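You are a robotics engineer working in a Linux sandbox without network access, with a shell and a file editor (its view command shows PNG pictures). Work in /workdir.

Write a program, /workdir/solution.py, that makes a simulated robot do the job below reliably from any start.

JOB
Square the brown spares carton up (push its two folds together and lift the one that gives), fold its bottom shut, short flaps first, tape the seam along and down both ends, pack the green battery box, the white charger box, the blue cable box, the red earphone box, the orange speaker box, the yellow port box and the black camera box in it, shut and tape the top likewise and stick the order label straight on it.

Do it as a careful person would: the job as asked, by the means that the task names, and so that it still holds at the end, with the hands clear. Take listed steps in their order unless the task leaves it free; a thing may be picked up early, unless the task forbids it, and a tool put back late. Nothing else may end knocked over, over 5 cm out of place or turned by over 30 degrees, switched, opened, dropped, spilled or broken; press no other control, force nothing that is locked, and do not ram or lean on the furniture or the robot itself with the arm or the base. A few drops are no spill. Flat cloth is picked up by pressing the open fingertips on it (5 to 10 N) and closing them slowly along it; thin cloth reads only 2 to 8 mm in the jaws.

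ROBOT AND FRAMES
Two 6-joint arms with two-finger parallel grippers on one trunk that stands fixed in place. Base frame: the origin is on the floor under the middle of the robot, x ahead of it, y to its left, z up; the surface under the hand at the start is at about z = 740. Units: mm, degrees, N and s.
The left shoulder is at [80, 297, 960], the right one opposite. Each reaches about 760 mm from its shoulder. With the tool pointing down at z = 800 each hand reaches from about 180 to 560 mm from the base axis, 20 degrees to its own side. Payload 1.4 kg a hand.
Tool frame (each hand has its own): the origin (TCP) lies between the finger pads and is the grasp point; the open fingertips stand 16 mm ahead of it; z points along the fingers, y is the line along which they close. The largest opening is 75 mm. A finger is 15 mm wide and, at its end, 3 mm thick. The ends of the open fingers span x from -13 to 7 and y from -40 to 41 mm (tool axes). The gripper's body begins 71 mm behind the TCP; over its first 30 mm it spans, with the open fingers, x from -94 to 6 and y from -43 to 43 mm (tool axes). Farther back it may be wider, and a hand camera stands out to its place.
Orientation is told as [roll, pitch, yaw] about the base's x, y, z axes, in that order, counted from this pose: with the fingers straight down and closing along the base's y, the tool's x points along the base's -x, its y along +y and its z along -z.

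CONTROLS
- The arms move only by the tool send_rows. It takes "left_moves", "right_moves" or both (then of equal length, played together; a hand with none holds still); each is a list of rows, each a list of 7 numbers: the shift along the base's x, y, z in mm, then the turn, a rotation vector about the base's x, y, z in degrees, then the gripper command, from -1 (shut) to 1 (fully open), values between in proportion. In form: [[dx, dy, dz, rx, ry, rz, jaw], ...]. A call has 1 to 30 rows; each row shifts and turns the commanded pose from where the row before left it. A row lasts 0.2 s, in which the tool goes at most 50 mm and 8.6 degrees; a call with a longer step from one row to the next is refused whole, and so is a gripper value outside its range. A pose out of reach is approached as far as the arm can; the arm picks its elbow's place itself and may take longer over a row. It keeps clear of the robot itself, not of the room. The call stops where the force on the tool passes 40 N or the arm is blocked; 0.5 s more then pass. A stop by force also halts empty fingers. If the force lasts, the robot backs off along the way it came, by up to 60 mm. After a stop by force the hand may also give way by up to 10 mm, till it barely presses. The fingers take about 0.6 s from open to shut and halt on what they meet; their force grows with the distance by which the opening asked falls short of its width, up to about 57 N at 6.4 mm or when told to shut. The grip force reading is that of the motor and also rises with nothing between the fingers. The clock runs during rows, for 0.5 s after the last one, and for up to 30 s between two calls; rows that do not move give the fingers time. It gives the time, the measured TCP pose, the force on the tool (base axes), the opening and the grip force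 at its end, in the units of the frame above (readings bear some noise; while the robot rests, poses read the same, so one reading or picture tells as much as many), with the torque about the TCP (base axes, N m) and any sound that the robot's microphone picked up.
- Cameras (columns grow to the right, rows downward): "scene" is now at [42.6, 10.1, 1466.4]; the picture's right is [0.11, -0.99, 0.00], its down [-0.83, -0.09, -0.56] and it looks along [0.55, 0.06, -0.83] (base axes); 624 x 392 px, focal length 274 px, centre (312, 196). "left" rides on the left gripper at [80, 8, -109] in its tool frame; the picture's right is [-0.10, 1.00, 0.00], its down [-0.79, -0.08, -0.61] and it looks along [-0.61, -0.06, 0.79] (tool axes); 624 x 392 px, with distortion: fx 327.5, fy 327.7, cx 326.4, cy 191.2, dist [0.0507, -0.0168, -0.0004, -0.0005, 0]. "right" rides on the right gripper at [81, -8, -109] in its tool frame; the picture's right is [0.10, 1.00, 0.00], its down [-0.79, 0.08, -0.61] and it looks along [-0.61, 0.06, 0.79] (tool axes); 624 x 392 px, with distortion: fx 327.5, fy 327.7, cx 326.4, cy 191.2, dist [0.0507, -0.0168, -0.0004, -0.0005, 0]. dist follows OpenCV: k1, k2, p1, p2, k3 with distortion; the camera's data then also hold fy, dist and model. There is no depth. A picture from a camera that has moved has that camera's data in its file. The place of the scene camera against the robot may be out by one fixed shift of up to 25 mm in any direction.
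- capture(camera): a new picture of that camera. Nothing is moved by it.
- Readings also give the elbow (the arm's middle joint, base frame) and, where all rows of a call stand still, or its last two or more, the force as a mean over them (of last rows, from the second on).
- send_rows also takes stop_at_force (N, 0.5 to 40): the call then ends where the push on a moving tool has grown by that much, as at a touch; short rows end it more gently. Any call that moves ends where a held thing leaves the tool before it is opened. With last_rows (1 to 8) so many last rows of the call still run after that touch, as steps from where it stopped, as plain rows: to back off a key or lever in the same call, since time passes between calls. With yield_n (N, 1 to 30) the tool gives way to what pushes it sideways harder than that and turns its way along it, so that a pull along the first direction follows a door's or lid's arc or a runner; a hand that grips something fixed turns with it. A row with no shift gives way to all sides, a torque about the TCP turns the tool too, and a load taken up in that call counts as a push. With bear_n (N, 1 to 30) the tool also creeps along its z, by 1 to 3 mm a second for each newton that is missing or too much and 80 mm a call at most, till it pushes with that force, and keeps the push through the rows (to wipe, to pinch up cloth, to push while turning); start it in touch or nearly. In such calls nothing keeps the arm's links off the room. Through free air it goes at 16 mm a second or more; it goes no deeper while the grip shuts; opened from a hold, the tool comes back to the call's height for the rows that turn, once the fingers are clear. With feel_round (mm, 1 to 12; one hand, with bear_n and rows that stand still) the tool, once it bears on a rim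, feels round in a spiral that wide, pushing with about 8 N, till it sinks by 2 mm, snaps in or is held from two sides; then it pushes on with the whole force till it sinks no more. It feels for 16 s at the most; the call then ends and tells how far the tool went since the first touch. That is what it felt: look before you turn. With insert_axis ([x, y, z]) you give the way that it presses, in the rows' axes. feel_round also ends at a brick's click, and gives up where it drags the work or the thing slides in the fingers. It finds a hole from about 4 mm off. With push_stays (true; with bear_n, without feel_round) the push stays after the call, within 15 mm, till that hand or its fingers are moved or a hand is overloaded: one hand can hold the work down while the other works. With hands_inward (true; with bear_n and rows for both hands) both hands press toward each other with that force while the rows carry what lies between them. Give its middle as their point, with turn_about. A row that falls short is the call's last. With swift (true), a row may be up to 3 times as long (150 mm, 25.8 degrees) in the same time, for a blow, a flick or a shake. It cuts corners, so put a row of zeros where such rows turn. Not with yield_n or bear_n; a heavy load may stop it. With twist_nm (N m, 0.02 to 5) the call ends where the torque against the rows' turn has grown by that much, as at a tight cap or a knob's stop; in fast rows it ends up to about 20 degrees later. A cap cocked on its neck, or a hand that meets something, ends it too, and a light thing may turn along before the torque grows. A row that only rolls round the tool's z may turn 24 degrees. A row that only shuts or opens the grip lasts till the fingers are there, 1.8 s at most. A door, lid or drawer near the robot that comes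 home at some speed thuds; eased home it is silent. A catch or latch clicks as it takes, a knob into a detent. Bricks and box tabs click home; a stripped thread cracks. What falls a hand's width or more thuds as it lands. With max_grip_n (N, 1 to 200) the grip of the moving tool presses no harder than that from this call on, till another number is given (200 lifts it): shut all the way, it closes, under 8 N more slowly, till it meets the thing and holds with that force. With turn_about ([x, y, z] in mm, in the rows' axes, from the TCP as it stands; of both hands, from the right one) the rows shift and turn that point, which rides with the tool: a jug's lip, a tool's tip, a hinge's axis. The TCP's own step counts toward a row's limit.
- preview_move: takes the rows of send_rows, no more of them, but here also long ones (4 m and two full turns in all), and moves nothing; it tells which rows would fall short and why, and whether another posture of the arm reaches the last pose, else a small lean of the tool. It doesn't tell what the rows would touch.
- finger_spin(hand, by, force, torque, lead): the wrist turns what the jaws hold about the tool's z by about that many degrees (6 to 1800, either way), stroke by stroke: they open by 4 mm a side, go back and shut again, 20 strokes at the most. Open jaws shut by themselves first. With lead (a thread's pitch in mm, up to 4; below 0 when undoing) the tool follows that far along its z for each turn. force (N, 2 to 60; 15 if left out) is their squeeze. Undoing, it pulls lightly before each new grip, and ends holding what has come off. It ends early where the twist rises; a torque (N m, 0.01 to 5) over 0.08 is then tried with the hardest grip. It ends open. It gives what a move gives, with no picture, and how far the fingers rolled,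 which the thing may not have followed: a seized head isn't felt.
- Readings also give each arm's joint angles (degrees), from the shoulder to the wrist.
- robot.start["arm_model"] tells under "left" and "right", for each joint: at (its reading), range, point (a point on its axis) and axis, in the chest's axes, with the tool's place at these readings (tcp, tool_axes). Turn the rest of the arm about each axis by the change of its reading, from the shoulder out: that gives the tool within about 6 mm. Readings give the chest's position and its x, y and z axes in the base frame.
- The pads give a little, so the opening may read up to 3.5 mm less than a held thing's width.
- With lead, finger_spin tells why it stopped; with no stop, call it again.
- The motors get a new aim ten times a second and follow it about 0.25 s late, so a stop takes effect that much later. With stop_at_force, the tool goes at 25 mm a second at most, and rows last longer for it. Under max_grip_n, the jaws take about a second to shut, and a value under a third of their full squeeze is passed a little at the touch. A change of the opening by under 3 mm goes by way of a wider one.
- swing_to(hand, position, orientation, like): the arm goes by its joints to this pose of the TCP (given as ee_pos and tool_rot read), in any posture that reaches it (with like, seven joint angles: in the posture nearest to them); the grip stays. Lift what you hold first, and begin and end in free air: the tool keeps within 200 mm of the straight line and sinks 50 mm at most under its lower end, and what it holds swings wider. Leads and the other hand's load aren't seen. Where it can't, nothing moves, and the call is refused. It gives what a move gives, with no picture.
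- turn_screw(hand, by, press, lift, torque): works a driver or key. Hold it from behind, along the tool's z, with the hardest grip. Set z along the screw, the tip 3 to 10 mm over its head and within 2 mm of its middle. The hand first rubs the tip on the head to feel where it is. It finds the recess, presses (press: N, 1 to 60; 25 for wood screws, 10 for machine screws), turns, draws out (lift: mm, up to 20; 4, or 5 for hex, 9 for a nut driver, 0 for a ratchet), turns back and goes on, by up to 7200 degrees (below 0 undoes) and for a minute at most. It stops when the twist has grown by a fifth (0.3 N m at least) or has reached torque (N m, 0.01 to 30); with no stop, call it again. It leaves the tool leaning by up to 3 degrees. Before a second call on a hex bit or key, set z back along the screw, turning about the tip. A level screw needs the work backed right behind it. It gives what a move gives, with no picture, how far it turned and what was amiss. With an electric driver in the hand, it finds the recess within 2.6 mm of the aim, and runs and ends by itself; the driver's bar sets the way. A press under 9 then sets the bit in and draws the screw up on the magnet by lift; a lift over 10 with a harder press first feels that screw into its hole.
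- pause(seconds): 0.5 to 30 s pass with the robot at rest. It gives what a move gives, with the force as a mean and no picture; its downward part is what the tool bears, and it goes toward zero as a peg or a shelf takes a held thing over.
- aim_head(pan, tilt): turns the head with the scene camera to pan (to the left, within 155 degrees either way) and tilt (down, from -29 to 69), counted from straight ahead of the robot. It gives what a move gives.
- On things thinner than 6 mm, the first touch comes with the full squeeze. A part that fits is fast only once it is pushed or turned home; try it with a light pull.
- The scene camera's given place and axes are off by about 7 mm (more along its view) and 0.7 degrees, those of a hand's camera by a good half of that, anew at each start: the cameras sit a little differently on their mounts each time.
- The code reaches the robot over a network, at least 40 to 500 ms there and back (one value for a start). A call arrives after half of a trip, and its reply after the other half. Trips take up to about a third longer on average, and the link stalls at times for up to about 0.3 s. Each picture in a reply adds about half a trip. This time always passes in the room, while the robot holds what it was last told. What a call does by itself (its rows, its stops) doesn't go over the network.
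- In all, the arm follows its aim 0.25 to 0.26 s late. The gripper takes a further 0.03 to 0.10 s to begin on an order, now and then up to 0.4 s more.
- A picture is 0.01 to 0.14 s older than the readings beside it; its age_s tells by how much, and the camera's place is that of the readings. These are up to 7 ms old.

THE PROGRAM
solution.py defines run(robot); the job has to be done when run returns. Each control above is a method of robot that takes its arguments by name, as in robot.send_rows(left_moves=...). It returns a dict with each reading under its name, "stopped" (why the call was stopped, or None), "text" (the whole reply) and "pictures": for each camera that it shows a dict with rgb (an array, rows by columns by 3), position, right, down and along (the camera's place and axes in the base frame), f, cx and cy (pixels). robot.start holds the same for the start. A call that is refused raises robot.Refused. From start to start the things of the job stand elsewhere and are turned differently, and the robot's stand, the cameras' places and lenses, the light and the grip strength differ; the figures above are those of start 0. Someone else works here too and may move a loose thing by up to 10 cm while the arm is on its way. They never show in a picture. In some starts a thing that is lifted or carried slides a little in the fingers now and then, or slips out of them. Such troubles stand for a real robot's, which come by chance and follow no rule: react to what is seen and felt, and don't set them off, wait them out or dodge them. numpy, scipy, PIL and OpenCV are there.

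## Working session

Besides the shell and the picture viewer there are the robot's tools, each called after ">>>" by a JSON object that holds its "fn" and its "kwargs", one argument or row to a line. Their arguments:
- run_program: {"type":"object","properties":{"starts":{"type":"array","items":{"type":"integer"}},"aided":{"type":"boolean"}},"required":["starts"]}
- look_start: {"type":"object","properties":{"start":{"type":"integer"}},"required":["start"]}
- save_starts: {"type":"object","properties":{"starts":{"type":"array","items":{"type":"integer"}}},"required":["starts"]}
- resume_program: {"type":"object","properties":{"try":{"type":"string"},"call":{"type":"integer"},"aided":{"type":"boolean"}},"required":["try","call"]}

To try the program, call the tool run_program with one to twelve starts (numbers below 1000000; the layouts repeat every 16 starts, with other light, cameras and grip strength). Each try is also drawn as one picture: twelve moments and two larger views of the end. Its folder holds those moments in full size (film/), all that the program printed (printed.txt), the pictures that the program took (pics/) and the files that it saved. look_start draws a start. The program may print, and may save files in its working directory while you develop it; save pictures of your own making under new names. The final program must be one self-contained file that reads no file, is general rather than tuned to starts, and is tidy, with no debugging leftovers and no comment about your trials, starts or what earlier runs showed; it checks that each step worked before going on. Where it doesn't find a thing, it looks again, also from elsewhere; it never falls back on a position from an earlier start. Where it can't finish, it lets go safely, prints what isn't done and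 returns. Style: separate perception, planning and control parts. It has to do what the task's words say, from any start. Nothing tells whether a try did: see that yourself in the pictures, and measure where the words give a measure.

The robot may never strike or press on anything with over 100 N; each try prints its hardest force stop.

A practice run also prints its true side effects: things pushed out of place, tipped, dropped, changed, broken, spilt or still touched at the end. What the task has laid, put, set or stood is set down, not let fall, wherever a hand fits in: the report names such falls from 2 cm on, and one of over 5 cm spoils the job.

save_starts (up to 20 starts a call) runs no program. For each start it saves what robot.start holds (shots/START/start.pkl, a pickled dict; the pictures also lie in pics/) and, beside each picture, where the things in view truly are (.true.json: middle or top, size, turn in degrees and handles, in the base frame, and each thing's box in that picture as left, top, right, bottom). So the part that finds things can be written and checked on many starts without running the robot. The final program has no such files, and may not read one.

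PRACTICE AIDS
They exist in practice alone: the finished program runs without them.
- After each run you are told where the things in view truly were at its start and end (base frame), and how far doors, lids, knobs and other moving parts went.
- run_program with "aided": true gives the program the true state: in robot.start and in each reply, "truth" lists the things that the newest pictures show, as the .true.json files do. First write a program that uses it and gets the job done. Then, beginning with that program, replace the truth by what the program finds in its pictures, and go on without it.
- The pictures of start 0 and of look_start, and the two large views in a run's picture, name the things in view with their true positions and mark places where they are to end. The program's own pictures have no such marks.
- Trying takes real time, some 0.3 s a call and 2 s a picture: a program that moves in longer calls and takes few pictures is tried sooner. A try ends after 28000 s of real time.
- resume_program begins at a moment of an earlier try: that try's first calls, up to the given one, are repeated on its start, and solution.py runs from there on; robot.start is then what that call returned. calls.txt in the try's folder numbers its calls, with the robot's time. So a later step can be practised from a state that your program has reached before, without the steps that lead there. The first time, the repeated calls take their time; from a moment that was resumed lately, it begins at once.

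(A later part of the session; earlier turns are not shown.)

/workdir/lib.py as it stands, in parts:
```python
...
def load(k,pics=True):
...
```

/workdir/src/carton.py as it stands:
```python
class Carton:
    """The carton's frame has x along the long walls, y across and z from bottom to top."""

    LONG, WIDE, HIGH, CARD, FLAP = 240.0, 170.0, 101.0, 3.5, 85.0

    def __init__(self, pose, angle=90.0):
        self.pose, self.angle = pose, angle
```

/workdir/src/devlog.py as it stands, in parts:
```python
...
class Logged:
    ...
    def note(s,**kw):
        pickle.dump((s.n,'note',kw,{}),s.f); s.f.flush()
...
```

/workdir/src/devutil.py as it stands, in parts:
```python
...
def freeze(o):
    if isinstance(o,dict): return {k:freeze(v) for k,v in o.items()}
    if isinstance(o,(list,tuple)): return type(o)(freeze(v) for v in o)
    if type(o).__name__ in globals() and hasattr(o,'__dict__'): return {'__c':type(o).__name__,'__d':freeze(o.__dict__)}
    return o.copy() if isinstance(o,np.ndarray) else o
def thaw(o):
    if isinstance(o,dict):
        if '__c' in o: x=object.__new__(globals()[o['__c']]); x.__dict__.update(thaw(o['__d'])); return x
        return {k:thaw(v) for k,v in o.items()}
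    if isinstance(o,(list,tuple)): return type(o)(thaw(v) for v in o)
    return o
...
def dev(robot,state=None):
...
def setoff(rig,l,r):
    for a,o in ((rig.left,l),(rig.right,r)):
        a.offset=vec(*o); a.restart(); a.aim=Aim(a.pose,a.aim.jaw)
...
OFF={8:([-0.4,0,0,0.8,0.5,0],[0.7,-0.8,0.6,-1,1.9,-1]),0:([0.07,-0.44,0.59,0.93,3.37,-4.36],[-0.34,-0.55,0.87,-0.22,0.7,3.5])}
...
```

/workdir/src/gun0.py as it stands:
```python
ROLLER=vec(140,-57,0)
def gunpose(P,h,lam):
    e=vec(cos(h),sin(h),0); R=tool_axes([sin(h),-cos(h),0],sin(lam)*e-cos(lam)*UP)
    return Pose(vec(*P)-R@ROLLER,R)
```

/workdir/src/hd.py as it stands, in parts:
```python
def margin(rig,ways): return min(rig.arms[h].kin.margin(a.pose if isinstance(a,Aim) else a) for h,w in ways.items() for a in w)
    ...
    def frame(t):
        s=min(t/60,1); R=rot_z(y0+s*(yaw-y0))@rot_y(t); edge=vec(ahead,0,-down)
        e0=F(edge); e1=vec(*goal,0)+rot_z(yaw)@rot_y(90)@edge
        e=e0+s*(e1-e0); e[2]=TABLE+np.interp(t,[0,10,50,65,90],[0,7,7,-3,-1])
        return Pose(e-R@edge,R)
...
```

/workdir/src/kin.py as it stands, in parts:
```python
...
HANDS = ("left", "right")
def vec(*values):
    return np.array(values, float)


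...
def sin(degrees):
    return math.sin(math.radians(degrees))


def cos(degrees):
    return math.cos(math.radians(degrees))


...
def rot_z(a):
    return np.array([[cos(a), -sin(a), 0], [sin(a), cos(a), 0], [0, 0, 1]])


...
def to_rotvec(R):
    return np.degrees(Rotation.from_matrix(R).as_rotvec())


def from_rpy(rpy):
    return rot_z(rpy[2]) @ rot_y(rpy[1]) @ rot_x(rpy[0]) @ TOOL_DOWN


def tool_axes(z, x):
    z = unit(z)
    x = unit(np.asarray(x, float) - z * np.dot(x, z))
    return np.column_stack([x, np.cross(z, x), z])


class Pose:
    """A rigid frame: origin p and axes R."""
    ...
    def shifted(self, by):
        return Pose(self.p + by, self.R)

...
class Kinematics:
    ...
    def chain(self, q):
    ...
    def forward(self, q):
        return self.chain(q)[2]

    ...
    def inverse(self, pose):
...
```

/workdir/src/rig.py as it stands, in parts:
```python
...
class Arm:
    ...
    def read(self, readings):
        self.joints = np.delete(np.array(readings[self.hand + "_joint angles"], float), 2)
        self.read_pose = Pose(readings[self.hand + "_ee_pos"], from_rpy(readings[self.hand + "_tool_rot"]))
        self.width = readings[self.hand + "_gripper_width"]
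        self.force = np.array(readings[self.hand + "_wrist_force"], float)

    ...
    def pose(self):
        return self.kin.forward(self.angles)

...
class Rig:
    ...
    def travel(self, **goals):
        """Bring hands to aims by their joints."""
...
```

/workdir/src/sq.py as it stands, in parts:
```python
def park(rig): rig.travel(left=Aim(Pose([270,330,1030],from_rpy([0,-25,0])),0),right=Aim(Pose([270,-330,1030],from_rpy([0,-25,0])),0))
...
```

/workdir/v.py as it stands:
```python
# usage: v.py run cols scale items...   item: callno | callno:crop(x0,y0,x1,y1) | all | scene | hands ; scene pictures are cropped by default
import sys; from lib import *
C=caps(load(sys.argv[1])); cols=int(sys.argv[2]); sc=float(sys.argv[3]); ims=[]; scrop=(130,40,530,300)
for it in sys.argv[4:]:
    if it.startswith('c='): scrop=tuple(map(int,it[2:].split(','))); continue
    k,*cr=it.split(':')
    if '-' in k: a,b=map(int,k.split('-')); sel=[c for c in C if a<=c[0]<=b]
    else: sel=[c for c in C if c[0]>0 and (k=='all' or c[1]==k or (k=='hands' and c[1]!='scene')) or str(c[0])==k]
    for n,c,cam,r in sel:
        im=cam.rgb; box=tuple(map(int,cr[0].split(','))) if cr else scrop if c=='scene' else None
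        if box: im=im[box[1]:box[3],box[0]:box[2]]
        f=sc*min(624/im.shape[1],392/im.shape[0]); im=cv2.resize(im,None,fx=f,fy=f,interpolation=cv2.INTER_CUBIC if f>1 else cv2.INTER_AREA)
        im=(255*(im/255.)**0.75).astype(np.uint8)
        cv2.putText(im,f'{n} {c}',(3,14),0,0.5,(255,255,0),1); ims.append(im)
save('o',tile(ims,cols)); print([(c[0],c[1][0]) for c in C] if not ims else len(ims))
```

>>> {"fn": "resume_program", "kwargs": {
  "try": "026_start8",
  "call": 138,
  "aided": true
}}

```text
start 8: the program ran to its end; ended at 369 s after 23 calls; force stops 0; side effects: pk carton back bottom is still touched; pk gun is still touched; picture: runs/027_start8/film.png
truly, at the start (base frame, mm): brown spares carton middle [387.0, 98.0, 742.0], turned -89.0 degrees; green battery box middle [584.0, 106.0, 749.0], turned -150.0 degrees; brown spares carton inside top [342.0, 97.0, 828.0], turned -89.0 degrees; white charger box middle [265.0, 300.0, 757.0], turned -74.0 degrees; blue cable box middle [436.0, 268.0, 752.0], turned -98.0 degrees; red earphone box middle [364.0, 380.0, 754.0], turned -163.0 degrees; orange speaker box middle [585.0, 222.0, 753.0], turned 178.0 degrees; yellow port box middle [310.0, -267.0, 750.0], turned -60.0 degrees; black camera box middle [575.0, 364.0, 751.0], turned 25.0 degrees; order label middle [651.0, -319.0, 815.0], turned -134.0 degrees; brown spares carton back bottom flap middle [295.0, -73.0, 752.0], turned to 0.0 degrees (shut 90.0, open 0.0); brown spares carton front bottom flap middle [293.0, 96.0, 742.0], turned to 0.0 degrees (shut 90.0, open 0.0); brown spares carton back wall middle [389.0, -72.0, 752.0], turned to 178.0 degrees (shut 90.0, open 0.0); brown spares carton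 left bottom flap middle [296.0, 132.0, 749.0], turned to 0.0 degrees (shut 90.0, open 0.0); brown spares carton left wall middle [386.0, 133.0, 749.0], turned to 2.0 degrees (shut 90.0, open 0.0); brown spares carton back top flap middle [482.0, -71.0, 752.0], turned to 0.0 degrees (shut 90.0, open 0.0)
truly, at the end (base frame, mm): brown spares carton middle [380.0, -73.0, 876.0], turned -21.0 degrees; green battery box middle [584.0, 106.0, 749.0], turned -150.0 degrees; brown spares carton inside top [412.0, 8.0, 921.0], turned -21.0 degrees; red earphone box middle [364.0, 380.0, 754.0], turned -163.0 degrees; orange speaker box middle [585.0, 222.0, 753.0], turned 178.0 degrees; yellow port box middle [310.0, -267.0, 750.0], turned -60.0 degrees; black camera box middle [575.0, 364.0, 751.0], turned 25.0 degrees; order label middle [651.0, -319.0, 815.0], turned -134.0 degrees; brown spares carton back bottom flap middle [433.0, 46.0, 927.0], turned to 90.4 degrees (shut 90.0, open 0.0); brown spares carton back wall middle [448.0, 86.0, 876.0], turned to 92.1 degrees (shut 90.0, open 0.0); red tape gun middle [203.0, 106.0, 1137.0], turned -26.0 degrees; brown spares carton right bottom flap middle [488.0, -20.0, 921.0], turned to 92.8 degrees (shut 90.0, open 0.0); brown spares carton left bottom flap middle [340.0, 34.0, 922.0], turned to 91.9 degrees (shut 90.0, open 0.0); brown spares carton front bottom flap middle [396.0, -33.0, 927.0], turned to 90.3 degrees (shut 90.0, open 0.0); brown spares carton left wall middle [301.0, 51.0, 876.0], turned to 87.9 degrees (shut 90.0, open 0.0); brown spares carton right wall middle [528.0, -37.0, 876.0], turned to 87.9 degrees (shut 90.0, open 0.0)
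truly, parts that move: brown spares carton back bottom flap turns from 90 (shut) to 0 (open) degrees: 0 at the start, 0 to 90.4 on the way, 90.4 at the end; brown spares carton front bottom flap turns from 90 (shut) to 0 (open) degrees: 0 at the start, -0.4 to 90.3 on the way, 90.3 at the end; brown spares carton back wall turns from 90 (shut) to 0 (open) degrees: 178 at the start, 92.1 to 178 on the way, 92.1 at the end; brown spares carton left bottom flap turns from 90 (shut) to 0 (open) degrees: 0 at the start, 0 to 92 on the way, 91.9 at the end; brown spares carton left wall turns from 90 (shut) to 0 (open) degrees: 2 at the start, 2 to 87.9 on the way, 87.9 at the end; brown spares carton back top flap turns from 90 (shut) to 0 (open) degrees: 0 at the start, 0 to 0 on the way, 0 at the end; brown spares carton right bottom flap turns from 90 (shut) to 0 (open) degrees: 92.9 at the start, 92.8 to 92.9 on the way, 92.8 at the end; brown spares carton left top flap turns from 90 (shut) to 0 (open) degrees: 0.4 at the start, 0.4 to 0.4 on the way, 0.4 at the end
5.546679323717001
   #139 !! left hand out of reach, approached as far as the arm can: row 4 (row 4: the arm would meet the other arm; short by 14.0 mm and 1.0 degrees)
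#140 lifted [395.  14. 876.] h155 Z [ -0.   0. -57.] a88 r1 bb90 fb90 lb92 rb93 ft2 lt0 
     roller [82.9 -9.1  8.6] lam28 F [ 0.4  0.4 -4.7] L [-50.1   6.   61.3] [ 0.4 -0.  -0.6]
#143 aside [395.  14. 876.] h155 Z [ -0.   0. -57.] a88 r0 bb90 fb90 lb92 rb93 
     roller [82.1 -9.4  8.5] lam28 F [ 0.5  0.3 -4.7] L [ 3.3 57.9 59.7] [-0.5  0.6 -8.8]
   #144 !! heard: rip, rip, rip, snap
#145 along [395.  14. 876.] h155 Z [ -0.   0. -57.] a88 r0 bb90 fb90 lb92 rb93 
     roller [-182.   -79.6  -88.9] lam26 F [ 6.7  6.  -0.1] L [ 3.4 57.6 59.5] [-0.5  0.7 -8.8]
#147 corner [395.  14. 876.] h155 Z [ -0.   0. -57.] a88 r0 bb90 fb90 lb92 rb93 
     roller [-156.3  -85.5  -82.1] lam44 F [18.3 23.7 -4.4] L [ 3.4 55.7 59.6] [ -2.5   1.1 -12.7]
   #148 !! right hand out of reach, approached as far as the arm can: row 3 (row 3: the arm would meet the robot's body; short by 8.0 mm and 1.0 degrees)
#149 down [395.  14. 876.] h155 Z [ -0.   0. -57.] a88 r0 bb90 fb90 lb92 rb93 
     roller [-146.3  -74.   -83.4] lam48 F [ 0.4 -0.7 -3.6] L [ 0.2 59.5 57.1] [-0.  -0.1 -0.3]
   #150 !! heard: rip
#151 tilt45 [405.   8. 876.] h158 Z [ -0.   0. -57.] a88 r1 bb90 fb90 lb92 rb93 
     roller [-135.9   18.   -35.8] lam47 F [ 5.4 -0.3 -5.2] L [-9.  61.7 57.1] [ 0.1 -0.1 -0.3]
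#153 tilt38 [405.   8. 876.] h158 Z [  0.   0. -57.] a88 r0 bb90 fb90 lb92 rb93 
     roller [-134.7   23.2  -31.2] lam41 F [ 6.1  1.4 -6.5] L [-9.3 61.6 57.1] [ 0.1 -0.1 -0.3]
   #154 !! heard: snap
#155 tilt31 [412.   6. 876.] h159 Z [  0.   0. -57.] a88 r0 bb90 fb90 lb92 rb93 
     roller [-134.    25.8  -26.8] lam35 F [ 7.1  4.4 -9.3] L [-15.7  61.7  57.1] [ 0.1 -0.1 -0.3]
#157 tilt24 [414.   7. 876.] h159 Z [  0.   0. -57.] a88 r0 bb90 fb90 lb92 rb93 
     roller [-135.7   26.3  -26. ] lam28 F [  7.3   6.8 -11.1] L [-17.8  59.2  57.1] [ 0.1 -0.1 -0.3]
#159 off [414.   7. 876.] h159 Z [ -0.  -0. -57.] a88 r0 bb90 fb90 lb92 rb93 
     roller [-169.1   17.1  -40.3] lam27 F [ 1.4  5.1 -8.2] L [-6.1 59.6 51. ] [  0.4   0.2 -13.5]
#161 away [414.   7. 876.] h159 Z [  0.   0. -57.] a88 r0 bb90 fb90 lb92 rb93 
     roller [-196.4   22.7   65. ] lam32 F [ 1.   2.8 -6.9] L [-6.1 59.2 51.2] [  0.4   0.2 -13.6]
```

```bash
cd /workdir && python3 v.py 27 3 0.8 c=60,0,560,330 140 143 145 147 151 161
```

```text
6
```

View /workdir/pics/o.png

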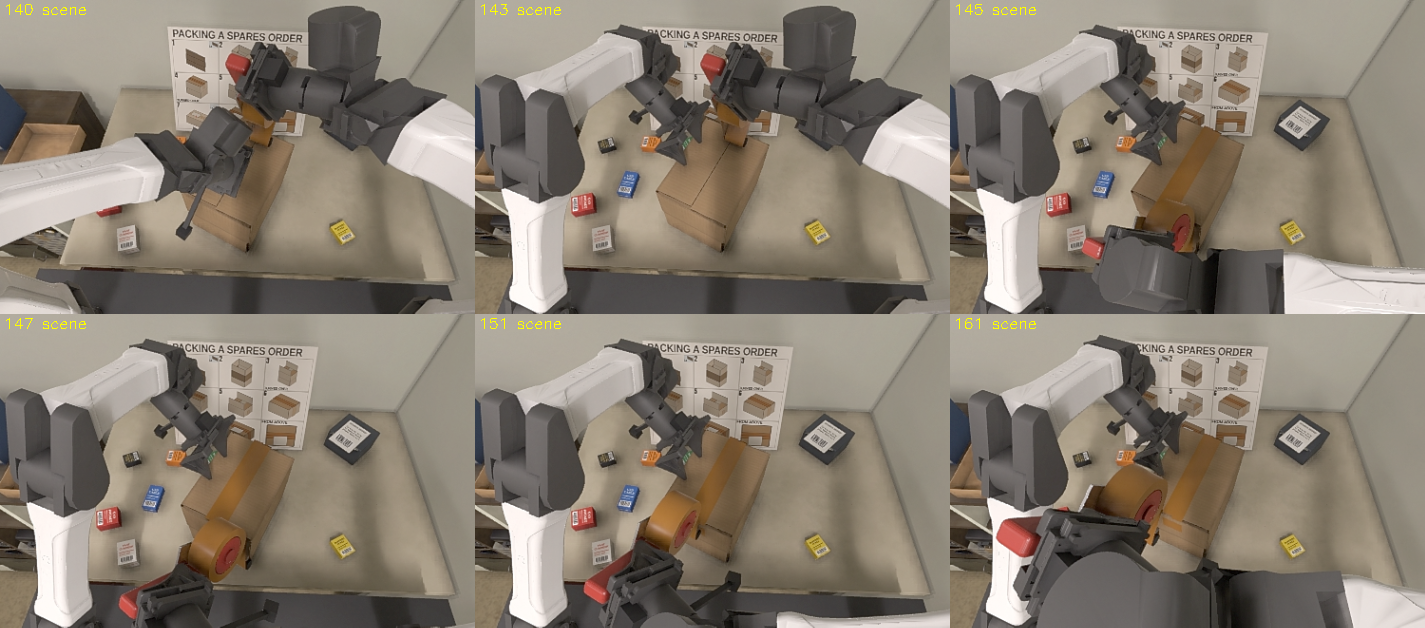

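View /workdir/runs/027_start8/film.png

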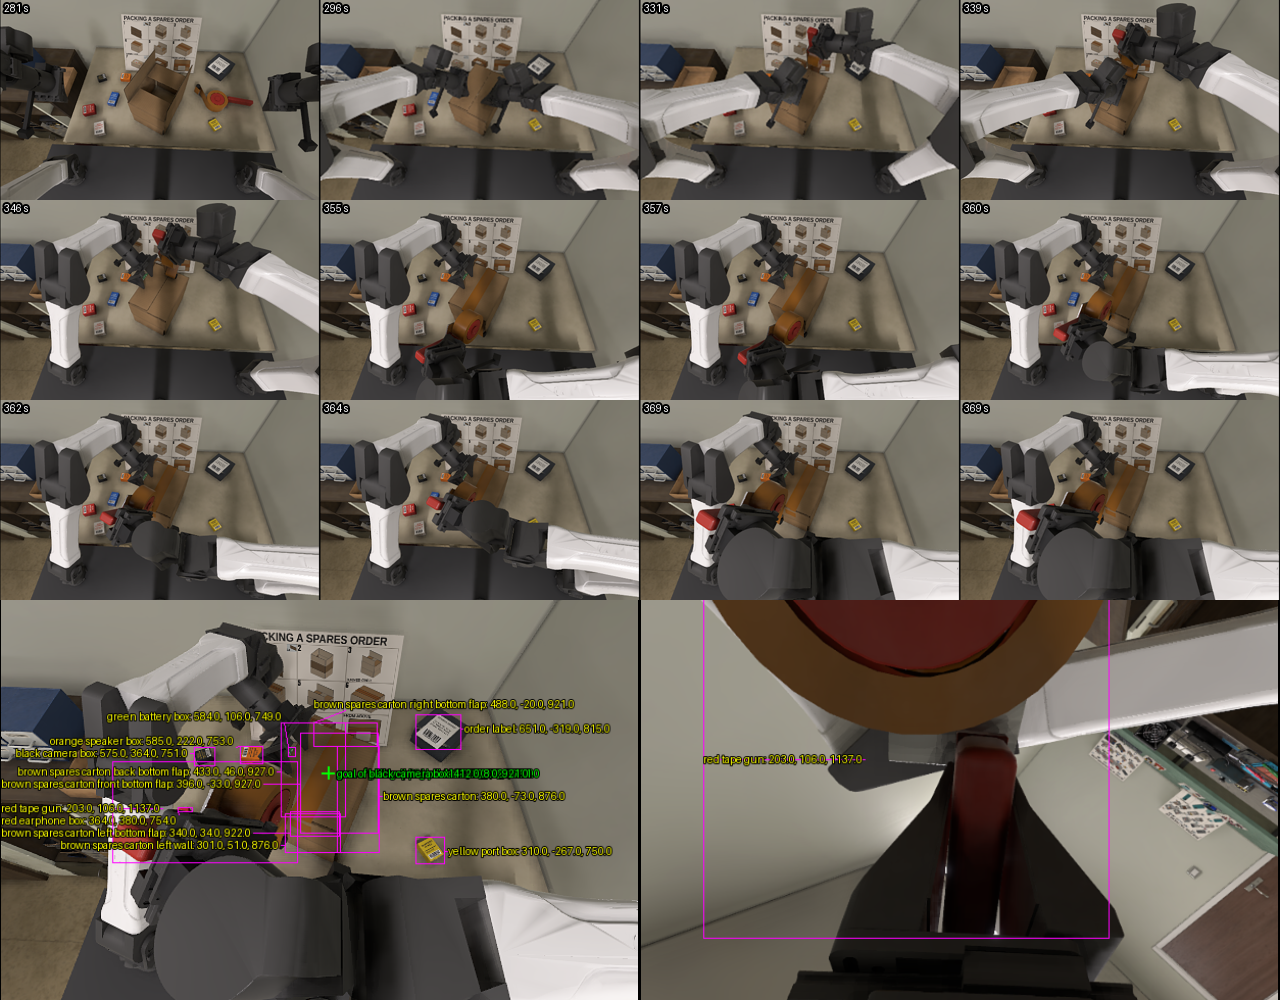

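```bash
cd /workdir && timeout 100 python3 -c "
from lib import *
k=Kinematics('right')
for n,fn,kw,r in load(27,False):
    if fn=='send_rows' and 'right_moves' in kw:
        a=r['state']['arms']['right']; p=k.chain(a['joints'])[0]
        print(n,a['joints'],'d',a['sent']-a['joints'],'el',p[2].round(),'wr',p[3].round(),'kn',p[4].round(),r['right_wrist_force'])
print(r.keys())
for n,fn,kw,r in load(27,False):
    if n==144: print(r['text'][-300:],[k for k in r])
"
```

```text
139 [ 36.4  -2.6 103.1  10.5  72.1 -33.6] d [ 0.3  0.6  2.3  8.6 -1.6  4.1] el [  66. -295. 1224.] wr [ 269. -146. 1238.] kn [ 325. -105. 1212.] [2.1, 0.5, 4.9]
144 [ 36.5  -2.8 103.3  10.7  72.  -33.4] d [45.  -4.3 10.6 -5.3 43.7  6.4] el [  66. -296. 1224.] wr [ 268. -146. 1238.] kn [ 324. -105. 1211.] [-0.3, 1.8, -3.1]
146 [ 83.   -3.6 115.   16.3 111.8 -13.4] d [  9.4   3.    6.3 -29.1  26.4 -32. ] el [  60. -297. 1223.] wr [  91.  -48. 1190.] kn [  98.   10. 1145.] [1.2, -0.3, 0.0]
148 [ 95.1   3.2 117.    8.6 135.1 -19.9] d [ -1.8   0.6  10.4 -31.    5.9 -28.3] el [  57. -265. 1224.] wr [  35.  -24. 1152.] kn [  30.   33. 1106.] [0.4, 0.1, -1.9]
150 [ 95.5   4.9 119.3   5.4 136.6 -20.4] d [ -7.3  -8.1   7.2 -22.2  -3.4 -22.1] el [  56. -258. 1223.] wr [  33.  -22. 1135.] kn [  28.   34. 1088.] [-6.8, 8.2, -4.2]
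152 [ 90.5   0.5 126.3 -21.  130.8 -37.4] d [-7.3 -7.7 -2.8 10.3 -4.3  2. ] el [  60. -278. 1224.] wr [  58.  -46. 1125.] kn [  57.   26. 1105.] [-6.3, 2.9, -7.5]
154 [ 85.9  -3.7 125.  -15.8 124.5 -32. ] d [-8.4 -6.6 -2.5  7.9 -5.5  1.5] el [  60. -297. 1223.] wr [  77.  -57. 1147.] kn [  83.   14. 1128.] [-7.1, 2.7, -6.8]
156 [ 80.6  -7.2 124.  -11.7 118.6 -27. ] d [-9.5 -5.1 -2.5  5.3 -8.   1.2] el [  58. -313. 1222.] wr [  98.  -70. 1165.] kn [ 110.    0. 1146.] [-7.6, 1.4, -5.2]
158 [ 74.6  -9.7 122.7  -8.  110.7 -21.6] d [ 4.4  0.9 -2.7  1.1  0.1  5. ] el [  53. -324. 1220.] wr [ 120.  -84. 1180.] kn [ 139.  -15. 1161.] [0.6, -7.0, -7.1]
160 [ 79.7  -8.1 121.5  -5.2 113.6 -17.8] d [  8.9   3.3 -25.7  20.3   8.5  -3.2] el [  57. -317. 1221.] wr [ 101.  -72. 1179.] kn [ 114.   -3. 1156.] [1.2, -5.5, -8.9]
dict_keys(['stopped', 'text', 'taken', 'truth', 'pictures', 'state'])
 -3.6, 0.0, 115.0, 16.3, 111.8, -13.4]
right_elbow: [61.6, -297.2, 1222.8]
right joints allow a turn about the tool's z of: [130.0, -100.0]
chest position: [-0.1, 0.3, 960.1]
chest axes: [[1.0, 0.0, 0.0001], [0.0, 1.0, 0.0], [-0.0001, 0.0, 1.0]]
head pan, tilt: [2.3, 60.7]
heard: rip, rip, rip, snap ['stopped', 'text', 'time_s', 'left_ee_pos', 'left_tool_rot', 'left_wrist_force', 'left_moment', 'left_gripper_width', 'left_gripper_force', 'left_joint angles', 'left_elbow', 'right_ee_pos', 'right_tool_rot', 'right_wrist_force', 'right_moment', 'right_gripper_width', 'right_gripper_force', 'right_joint angles', 'right_elbow', "right joints allow a turn about the tool's z of", 'chest position', 'chest axes', 'head pan, tilt', 'heard', 'truth', 'pictures', 'state']
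```

```bash
cd /workdir && timeout 100 python3 -c "
from lib import *
for n,fn,kw,r in load(27,False):
  for h in HANDS:
    k=Kinematics(h)
    if fn=='send_rows' and h+'_moves' in kw:
        a=r['state']['arms'][h]; q=np.delete(r[h+'_joint angles'],2); p=k.chain(q)[0]; C=a['command']['__d']
        print(n,h[0],q,'d',a['sent']-q,'dp',C['p']-r[h+'_ee_pos'],to_rotvec(C['R']@from_rpy(r[h+'_tool_rot']).T),'kn',p[4].round(),r[h+'_wrist_force'])
for n,fn,kw,r in load(27,False):
    if n==148: print(r['text'][:300])
"; grep -h "out of reach" runs/*/printed.txt | cut -c1-300 | head
```

```text
139 l [ 46.8   0.3 117.5  23.9 103.4  17. ] d [ 0.1 -2.5 -3.9  4.4  0.4  0.2] dp [ 1.1 -0.6 32.3] [-1.4 -1.6  0.3] kn [ 274.   73. 1105.] [1.7, -0.3, -2.2]
139 r [ 36.5  -2.8 103.3  10.7  72.1 -33.5] d [ 0.2  0.8  2.1  8.4 -1.6  4. ] dp [-26.5  -8.2 -51.8] [-4.2 12.5 -0. ] kn [ 324. -105. 1211.] [2.1, 0.5, 4.9]
141 l [ 19.3  37.8  62.4  84.2  43.5 -98.3] d [ 0.3  3.9 -3.9 -0.  -1.8  0.7] dp [ 10.2 -10.3  -8.7] [-1.5  1.   0.3] kn [ 464.  159. 1110.] [-8.2, 3.1, -2.9]
142 l [ 19.4  38.   66.5  80.1  44.2 -98. ] d [ 0.2  5.9 -0.7 -0.7  4.5  0.4] dp [  4.3   9.8 -45.4] [ 5.8  2.9 -0.3] kn [ 464.  158. 1091.] [2.2, -0.5, 11.6]
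144 r [ 83.   -3.6 115.   16.3 111.8 -13.4] d [ -1.5  -3.5  -1.1 -10.9   3.9 -13.6] dp [31.4 12.5 73. ] [  8.3 -13.9   1.4] kn [  98.   10. 1145.] [-0.3, 1.8, -3.1]
146 l [ 19.5  38.1  66.6  80.4  44.2 -97.9] d [0.1 7.  0.2 1.5 7.7 0.8] dp [ -7.6  23.2 -58.3] [10.4  6.1 -0.8] kn [ 464.  157. 1090.] [-1.1, -0.6, 14.6]
146 r [ 95.1   3.2 117.    8.6 135.1 -19.9] d [ -2.7  -3.8   4.3 -21.4   3.1 -25.5] dp [34.4  7.4 65.6] [  3.3 -16.6   2.9] kn [  30.   33. 1106.] [1.2, -0.3, 0.0]
148 l [ 19.5  38.1  66.6  80.6  44.2 -97.9] d [0.2 7.  0.3 2.8 7.9 1.1] dp [-13.5  25.4 -57.8] [11.1  7.6 -0.9] kn [ 464.  157. 1090.] [-3.5, 0.0, 13.3]
148 r [ 95.5   4.9 119.3   5.4 136.6 -20.4] d [ -2.2  -1.1   8.1 -27.8   4.4 -27.8] dp [33.5  4.9 39.3] [  1.  -17.9   2.9] kn [  28.   34. 1088.] [0.4, 0.1, -1.9]
150 r [ 90.5   0.5 126.3 -21.  130.8 -37.4] d [-2.3 -3.7  0.2  4.2  2.4 -5.1] dp [ 22.5 -24.3  16.8] [-4.  -4.2 -3.5] kn [  57.   26. 1105.] [-6.8, 8.2, -4.2]
152 r [ 85.9  -3.7 125.  -15.8 124.5 -32. ] d [-2.7 -3.5 -1.5  5.1  2.  -3.4] dp [ 23.2 -23.3  21.3] [-2.5 -2.9 -3.9] kn [  83.   14. 1128.] [-6.3, 2.9, -7.5]
154 r [ 80.6  -7.2 124.  -11.7 118.6 -27. ] d [-3.1 -3.1 -1.5  3.8  0.4 -3.5] dp [ 22.  -20.1  22.2] [-1.4 -2.8 -2.7] kn [ 110.    0. 1146.] [-7.1, 2.7, -6.8]
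156 r [ 74.6  -9.7 122.7  -8.  110.7 -21.6] d [-3.5 -2.6 -1.2  1.6 -0.1 -4.2] dp [ 24.2 -19.5  23.2] [-0.5 -3.8 -2.6] kn [ 139.  -15. 1161.] [-7.6, 1.4, -5.2]
158 l [ 19.2  42.4  61.3  82.5  44.6 -98.1] d [-0.5  3.2  3.1 -1.6  6.9 -1.5] dp [ -1.1  24.  -45.3] [ 7.6  1.3 -1.7] kn [ 478.  155. 1082.] [-5.5, 0.5, 26.5]
158 r [ 79.7  -8.1 121.5  -5.2 113.6 -17.8] d [-0.7 -0.7 -1.5 -1.7 -2.8  1.2] dp [-1.6  9.  21.9] [4.7 1.  1.8] kn [ 114.   -3. 1156.] [0.6, -7.0, -7.1]
160 r [ 89.1  -4.2  97.5  14.5 124.5 -20.7] d [-0.5 -0.6 -1.7  0.6 -2.4 -0.3] dp [-1.8  1.5 14.4] [1.7 0.5 1.9] kn [  65.   19. 1246.] [1.2, -5.5, -8.9]
time_s: 356.6
left_ee_pos: [427.1, 76.2, 942.8]
left_tool_rot: [0.5, -46.0, -115.3]
left_wrist_force: [-3.5, 0.0, 13.3]
left_moment: [-0.24, -0.27, 0.02]
left_gripper_width: 69.7
left_gripper_force: 0.7
left_joint angles: [19.5, 38.1, 0.0, 66.6, 80.6, 44.2, -97.9]
left_elbow: [231.2, 239.0, 1169.6]

   #36 !! right hand out of reach, approached as far as the arm can: row 13 (row 13: the arm would meet the other arm; short by 11.0 mm and 0.0 degrees)
    raise Failed("a pose is out of reach")
<run_path>.Failed: a pose is out of reach
   #139 !! left hand out of reach, approached as far as the arm can: row 4 (row 4: the arm would meet the other arm; short by 14.0 mm and 1.0 degrees)
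   #148 !! right hand out of reach, approached as far as the arm can: row 3 (row 3: the arm would meet the robot's body; short by 8.0 mm and 1.0 degrees)
```

```bash
cd /workdir
cat > src/e14.py <<'EOF'
def run(robot):
    robot,rig=dev(robot); setoff(rig,*OFF[8]); park(rig)
    rng=np.random.default_rng(0)
    def row(a,b): return [*map(float,np.r_[b.p-a.p,to_rotvec(b.R@a.R.T)]),-1.0]
    def rnd(arm,y):
        for _ in range(500):
            P=Pose([rng.uniform(280,450),y,rng.uniform(850,1080)],from_rpy([rng.uniform(0,70)*arm.kin.side,rng.uniform(-50,0),rng.uniform(-100,100)]))
            if arm.kin.margin(P)>20 and arm.kin.margin(P.shifted([0,-y*1.1,0]))>15: return P
    for k in range(60):
        l,r=rnd(rig.left,200),rnd(rig.right,-200)
        robot.note(l=freeze(l),r=freeze(r))
        try: o=robot.preview_move(left_moves=[row(rig.left.command,l)]+[[0,-10,0,0,0,0,-1]]*22,right_moves=[row(rig.right.command,r)]+[[0,10,0,0,0,0,-1]]*22)
        except robot.Refused as e: print(e); continue
        if k<2: print(o['text'][:600],list(o))
    for h in (-40,-25,-10):
        for y in (-100,-50,0,50,100):
            for z in (875,793):
                r=gunpose([380,y+50,z],h,48)@TURNED; robot.note(r=freeze(r))
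                o=robot.preview_move(right_moves=[row(rig.right.command,r)]+[[-10,0,0,0,0,0,-1]]*22)
    print(o['text'][:500])
    rig.travel(left=Pose([200,-20,1150],tool_axes([-0.15,-1,0.1],[1,0,-0.5]))); robot.capture(camera='left')
EOF
bash mk.sh carton.py aid.py sq.py hd.py gun0.py t1.py t2.py e14.py
```

```text
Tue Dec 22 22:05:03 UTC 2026
```

>>> {"fn": "run_program", "kwargs": {
  "starts": [8],
  "aided": true
}}

```text
start 8: the program ran to its end; ended at 25 s after 93 calls; force stops 0; side effects: none; picture: runs/028_start8/film.png
truly, at the start (base frame, mm): brown spares carton middle [387.0, 98.0, 742.0], turned -89.0 degrees; green battery box middle [584.0, 106.0, 749.0], turned -150.0 degrees; brown spares carton inside top [342.0, 97.0, 828.0], turned -89.0 degrees; white charger box middle [265.0, 300.0, 757.0], turned -74.0 degrees; blue cable box middle [436.0, 268.0, 752.0], turned -98.0 degrees; red earphone box middle [364.0, 380.0, 754.0], turned -163.0 degrees; orange speaker box middle [585.0, 222.0, 753.0], turned 178.0 degrees; yellow port box middle [310.0, -267.0, 750.0], turned -60.0 degrees; black camera box middle [575.0, 364.0, 751.0], turned 25.0 degrees; order label middle [651.0, -319.0, 815.0], turned -134.0 degrees; brown spares carton back bottom flap middle [295.0, -73.0, 752.0], turned to 0.0 degrees (shut 90.0, open 0.0); brown spares carton front bottom flap middle [293.0, 96.0, 742.0], turned to 0.0 degrees (shut 90.0, open 0.0); brown spares carton back wall middle [389.0, -72.0, 752.0], turned to 178.0 degrees (shut 90.0, open 0.0); brown spares carton left bottom flap middle [296.0, 132.0, 749.0], turned to 0.0 degrees (shut 90.0, open 0.0); brown spares carton left wall middle [386.0, 133.0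, 749.0], turned to 2.0 degrees (shut 90.0, open 0.0); brown spares carton back top flap middle [482.0, -71.0, 752.0], turned to 0.0 degrees (shut 90.0, open 0.0)
truly, at the end (base frame, mm): green battery box middle [584.0, 106.0, 749.0], turned -150.0 degrees; white charger box middle [265.0, 300.0, 757.0], turned -74.0 degrees; blue cable box middle [436.0, 268.0, 752.0], turned -98.0 degrees; orange speaker box middle [585.0, 222.0, 753.0], turned 178.0 degrees; yellow port box middle [310.0, -267.0, 750.0], turned -60.0 degrees; black camera box middle [575.0, 364.0, 751.0], turned 25.0 degrees; order label middle [651.0, -319.0, 815.0], turned -134.0 degrees; red tape gun middle [399.0, -308.0, 769.0], turned 5.0 degrees; brown spares carton back bottom flap middle [295.0, -73.0, 752.0], turned to 0.0 degrees (shut 90.0, open 0.0); brown spares carton right wall middle [389.0, -108.0, 745.0], turned to 2.0 degrees (shut 90.0, open 0.0); brown spares carton back wall middle [389.0, -72.0, 752.0], turned to 178.0 degrees (shut 90.0, open 0.0); brown spares carton right top flap middle [479.0, -106.0, 745.0], turned to -0.0 degrees (shut 90.0, open 0.0); brown spares carton front bottom flap middle [293.0, 96.0, 742.0], turned to 0.0 degrees (shut 90.0, open 0.0); brown spares carton back top flap middle [482.0, -71.0, 752.0], turned to 0.0 degrees (shut 90.0, open 0.0); brown spares carton left bottom flap middle [296.0, 132.0, 749.0], turned to 0.0 degrees (shut 90.0, open 0.0)
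truly, parts that move: brown spares carton back bottom flap turns from 90 (shut) to 0 (open) degrees: 0 at the start, 0 to 0 on the way, 0 at the end; brown spares carton front bottom flap turns from 90 (shut) to 0 (open) degrees: 0 at the start, 0 to 0 on the way, 0 at the end; brown spares carton back wall turns from 90 (shut) to 0 (open) degrees: 178 at the start, 178 to 178 on the way, 178 at the end; brown spares carton left bottom flap turns from 90 (shut) to 0 (open) degrees: 0 at the start, 0 to 0 on the way, 0 at the end; brown spares carton left wall turns from 90 (shut) to 0 (open) degrees: 2 at the start, 2 to 2 on the way, 2 at the end; brown spares carton back top flap turns from 90 (shut) to 0 (open) degrees: 0 at the start, 0 to 0 on the way, 0 at the end; brown spares carton right wall turns from 90 (shut) to 0 (open) degrees: 2 at the start, 2 to 2 on the way, 2 at the end; brown spares carton right top flap turns from 90 (shut) to 0 (open) degrees: -0 at the start, -0 to -0 on the way, -0 at the end
every row is in reach ['stopped', 'text', 'every row is in reach', 'truth', 'pictures']
every row is in reach ['stopped', 'text', 'every row is in reach', 'truth', 'pictures']
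right hand would fall short: row 17, 18, 19, 20, 21, 22, 23 (row 17: the arm would meet the robot's body; short by 11.0 mm and 0.0 degrees; no clear posture reaches the last pose from here; it does with the tool turned by [1.0, 7.0, 29.0] degrees about the base axes)
```

```bash
cd /workdir && cat > src/geo.py <<'EOF'
class Block:
    """A cuboid that hands have to keep clear of."""

    def __init__(self, pose, size):
        self.pose, self.half = pose, np.asarray(size, float) / 2

    def distance(self, points):
        beyond = np.abs((points - self.pose.p) @ self.pose.R) - self.half
        return np.linalg.norm(np.maximum(beyond, 0), axis=-1) + np.minimum(beyond.max(-1), 0)


def beads(a, b, count):
    return np.linspace(a, b, count)


def hand_balls(jaw):
    """Balls (x, y, z, radius) that outline a hand, in its tool frame."""
    balls = [beads((-44, 0, -110, 29), (-44, 0, -166, 31), 3), beads((20, 0, -95, 8), (80, 0, -118, 20), 4),
             beads((-84, -18, -100, 13), (-84, 18, -100, 13), 3)]
    for side in (-1, 1):
        inner, outer = side * jaw / 2, side * (jaw / 2 + 3)
        root = side * (jaw / 2 + 25)
        balls += [beads((-91, side * 34, -80, 10), (1, side * 34, -80, 10), 7),
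                  beads((4, outer, 16, 0), (7, root, -50, 0), 8), beads((-11, outer, 16, 0), (-30, root, -50, 0), 8),
                  beads((-11, inner, 16, 0), (-90, inner, -70, 0), 12), beads((7, root, -70, 0), (-50, root, -70, 0), 5)]
    return np.vstack(balls)


def arm_balls(kin, q, jaw):
    """Balls that outline the forearm, the wrist and the hand, in the base frame."""
    points, axes, tool = kin.chain(q)
    hand = hand_balls(jaw)
    elbow, wrist, knuckle = points[2:5]
    ahead = -kin.side * axes[4]
    links = ((elbow, wrist, 40, 6), (wrist, knuckle + 60 * ahead, 30, 3))
    return np.vstack([np.c_[tool(hand[:, :3]), hand[:, 3]]] + [beads((*a, r), (*b, r), n) for a, b, r, n in links])


def clearance(balls, blocks):
    return min(((block.distance(balls[:, :3]) - balls[:, 3]).min() for block in blocks), default=np.inf)


def between(a, b):
    return (np.linalg.norm(a[:, None, :3] - b[:, :3], axis=-1) - a[:, None, 3] - b[:, 3]).min()
EOF
cat > /tmp/a.py <<'EOF'
from lib import *
import re
exec(open('src/geo.py').read()); exec(open('src/devlog.py').read().split('KEEP={}')[1])
KL,KR=Kinematics('left'),Kinematics('right'); D=[]
for n,fn,kw,r in load(28,False):
    if fn=='note': P=thaw(kw)
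    if fn=='preview_move':
        m=re.findall(r'row (\d+): ([^;]*);( short by [\d.]+)?',r['text'])
        if 'l' in P:
            k=min([int(e[0]) for e in m if 'other' in e[1]],default=24)-2
            if k<0: continue
            a,b=arm_balls(KL,KL.inverse(P['l'].shifted([0,-10*k,0])),0),arm_balls(KR,KR.inverse(P['r'].shifted([0,10*k,0])),0)
            D.append((k<22,round(between(a,b))))
        elif m:
            k=int(m[0][0])-2; q=KR.inverse(P['r'].shifted([-10*k,0,0])); b=arm_balls(KR,q,22); mid=np.abs(b[:,1])<60
            print(m[0][1][-14:],k,KR.chain(q)[0][4].round(),round(KR.margin(KR.forward(q))),mid.any() and round((b[mid,0]-b[mid,3]).min()),round((b[:,2]-b[:,3]).min()))
print(sorted(D))
EOF
PYTHONPATH=. timeout 100 python3 /tmp/a.py; python3 v.py 28 1 1 hands
```

```text
1Traceback (most recent call last):
  File "/tmp/a.py", line 1, in <module>
    from lib import *
  File "/workdir/lib.py", line 1, in <module>
    import pickle, glob, cv2, numpy as np
ModuleNotFoundError: No module named 'cv2'
```

```bash
cd /workdir && cp /tmp/a.py a5.py && timeout 100 python3 a5.py
```

```text
Traceback (most recent call last):
  File "/workdir/a5.py", line 3, in <module>
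    exec(open('src/geo.py').read()); exec(open('src/devlog.py').read().split('KEEP={}')[1])
                                          ~~~~~~~~~~~~~~~~~~~~~~~~~~~~~~~~~~~~~~~~~~~~~^^^
IndexError: list index out of range
```

View /workdir/pics/o.png

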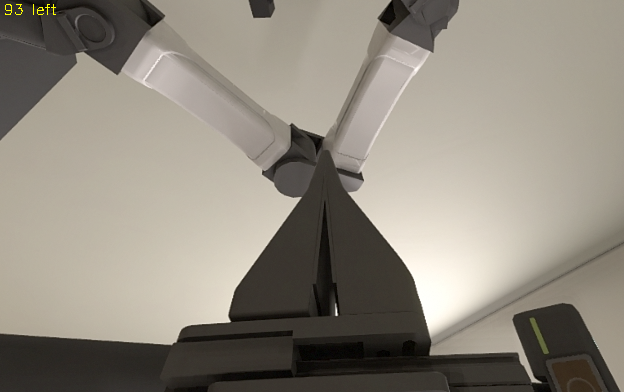

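```bash
cd /workdir && sed -i "s/exec(open('src\/devlog.py').read().split('KEEP={}')\[1\])/exec(open('src\/devutil.py').read().split('KNOWN')[0])/" a5.py && timeout 100 python3 a5.py
```

```text
e robot's body 13 [  18.  -36. 1096.] 27 -16 986
e robot's body 13 [  18.  -36. 1014.] 27 -16 904
e robot's body 13 [  18.   14. 1096.] 28 -15 986
e robot's body 13 [  18.   14. 1014.] 28 -15 904
e robot's body 12 [  28.   64. 1096.] 30 -6 986
e robot's body 12 [  28.   64. 1014.] 30 -6 904
e robot's body 14 [   8.  114. 1096.] 29 -24 986
e robot's body 14 [   8.  114. 1014.] 29 -24 904
 the other arm 14 [   8.  164. 1096.] 29 -19 986
 the other arm 9 [  58.  164. 1014.] 35 19 904
e robot's body 17 [ -18.  -96. 1096.] 30 -19 986
e robot's body 17 [ -18.  -96. 1014.] 17 -19 904
e robot's body 13 [  22.  -46. 1096.] 34 -10 986
e robot's body 13 [  22.  -46. 1014.] 23 -10 904
e robot's body 13 [  22.    4. 1096.] 42 -10 986
e robot's body 13 [  22.    4. 1014.] 34 -10 904
e robot's body 13 [  22.   54. 1096.] 43 -10 986
e robot's body 13 [  22.   54. 1014.] 43 -10 904
e robot's body 13 [  22.  104. 1096.] 44 -11 986
e robot's body 13 [  22.  104. 1014.] 44 -11 904
e robot's body 21 [ -38. -154. 1096.] 24 -64 986
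e robot's body 21 [ -38. -154. 1014.] 9 -64 904
e robot's body 17 [   2. -104. 1096.] 25 -24 986
e robot's body 17 [   2. -104. 1014.] 12 -24 904
e robot's body 16 [  12.  -54. 1096.] 32 -21 986
e robot's body 16 [  12.  -54. 1014.] 21 -21 904
e robot's body 15 [  22.   -4. 1096.] 41 -10 986
e robot's body 15 [  22.   -4. 1014.] 32 -10 904
e robot's body 15 [  22.   46. 1096.] 52 -10 986
e robot's body 15 [  22.   46. 1014.] 44 -10 904
[(False, -40), (False, -40), (False, -36), (False, -35), (False, -28), (False, -27), (False, -26), (False, -23), (False, -22), (False, -22), (False, -22), (False, -19), (False, -16), (False, -15), (False, -15), (False, -14), (False, -13), (False, -12), (False, -11), (False, -10), (False, -10), (False, -9), (False, -8), (False, -6), (False, -5), (False, -5), (False, -5), (False, -4), (False, -3), (False, -3), (False, -2), (False, -2), (False, -1), (False, 0), (False, 1), (False, 2), (False, 4), (False, 6), (False, 6), (False, 9), (False, 10), (False, 11), (False, 18), (False, 22), (False, 22), (False, 24), (False, 49), (True, -36), (True, -9), (True, -7), (True, -3), (True, -2), (True, -1), (True, 3), (True, 4), (True, 9), (True, 18), (True, 26), (True, 28), (True, 32)]
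```

```bash
cd /workdir && cat > a6.py <<'EOF'
from lib import *
exec(open('src/geo.py').read()); exec(open('src/gun0.py').read())
KL,KR=Kinematics('left'),Kinematics('right')
print(between(arm_balls(KL,vec(46.8,0.3,117.5,23.9,103.4,17),38),arm_balls(KR,vec(36.5,-2.8,103.3,10.7,72.1,-33.5),22)))
print(between(arm_balls(KL,vec(46.8,0.3,117.5,23.9,103.4,17)+.56*vec(0.1,-2.5,-3.9,4.4,0.4,0.2),38),arm_balls(KR,vec(36.5,-2.8,103.3,10.7,72.1,-33.5)+[0.2,0.8,2.1,8.4,-1.6,4],22)))
POST=[Block(Pose([-55,0,1100]),[60,70,900]),Block(Pose([20,0,870]),[280,800,50])]
def score(cx,cy,h,top,al):
    grasp=Pose([-48,-18,-3],from_rpy([0,-al,0])@rot_z(180)); e=vec(cos(h),sin(h),0); c=vec(cx,cy,top); ms=[];cs=[]
    for s,z,l in ((160,30,14),(160,-55,14),(136,0,20),(0,12,28),(-125,12,40),(-136,-10,47),(-136,-60,47),(-160,-60,28)):
        P=gunpose(c+s*e+[0,0,z],h,l)@grasp; ms.append(KR.margin(P)); q=KR.inverse(P)
        if q is not None: cs.append(clearance(arm_balls(KR,q,22),POST))
    return min(ms),min(cs)
for al in (5,20):
  for cx in (390,450,520):
    print('al',al,'cx',cx)
    for cy in (60,0,-60):
        print('  cy%4d'%cy,' '.join('h%d:%3d/%3d'%(h,*np.min([score(cx,cy,h,t,al) for t in (930,848)],0)) for h in (-55,-45,-35,-25,-15)))
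EOF
timeout 200 python3 a6.py
```

```text
34.963653060856274
6.748640273066833
al 5 cx 390
  cy  60 h-55: 33/ -1 h-45: 37/-14 h-35: 28/-17 h-25: 21/-17 h-15: 14/-10
  cy   0 h-55: 31/ -1 h-45: 28/-14 h-35: 21/-17 h-25: 15/-17 h-15: 10/-10
  cy -60 h-55: 28/ -1 h-45: 21/-14 h-35: 15/-17 h-25:  9/-17 h-15: -2/-10
al 5 cx 450
  cy  60 h-55: 39/ 56 h-45: 37/ 40 h-35: 28/ 25 h-25: 21/ 20 h-15: 15/ 19
  cy   0 h-55: 37/ 55 h-45: 28/ 40 h-35: 21/ 25 h-25: 15/ 20 h-15: 10/ 19
  cy -60 h-55: 29/ 55 h-45: 21/ 40 h-35: 15/ 25 h-25: 10/ 20 h-15:  0/ 19
al 5 cx 520
  cy  60 h-55: 45/ 63 h-45: 39/ 56 h-35: 30/ 54 h-25:-90/ 54 h-15:-90/ 54
  cy   0 h-55: 39/ 62 h-45: 30/ 56 h-35: 23/ 54 h-25: 17/ 53 h-15:-90/ 54
  cy -60 h-55: 31/ 61 h-45: 23/ 55 h-35: 17/ 54 h-25: 12/ 53 h-15:-90/ 54
al 20 cx 390
  cy  60 h-55: 12/  5 h-45: 31/  5 h-35: 38/  5 h-25: 46/  5 h-15: 29/  5
  cy   0 h-55: 25/  5 h-45: 31/  5 h-35: 38/  5 h-25: 34/  5 h-15: 20/  5
  cy -60 h-55: 25/  5 h-45: 31/  5 h-35: 33/  5 h-25: 21/  5 h-15:  8/  5
al 20 cx 450
  cy  60 h-55: 11/ 38 h-45: 37/ 25 h-35: 38/ 20 h-25: 16/ 21 h-15:-90/ 28
  cy   0 h-55: 31/ 38 h-45: 38/ 25 h-35: 45/ 20 h-25: 27/ 21 h-15:-90/ 28
  cy -60 h-55: 33/ 38 h-45: 40/ 25 h-35: 35/ 20 h-25: 21/ 21 h-15:-90/ 28
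al 20 cx 520
  cy  60 h-55:-90/102 h-45: 19/ 90 h-35:-90/ 81 h-25:-90/ 69 h-15:-90/ 64
  cy   0 h-55: 38/102 h-45: 30/ 90 h-35:-90/ 81 h-25:-90/ 69 h-15:-90/ 64
  cy -60 h-55: 41/102 h-45: 35/ 90 h-35:  6/ 81 h-25:-90/ 69 h-15:-90/ 64
```

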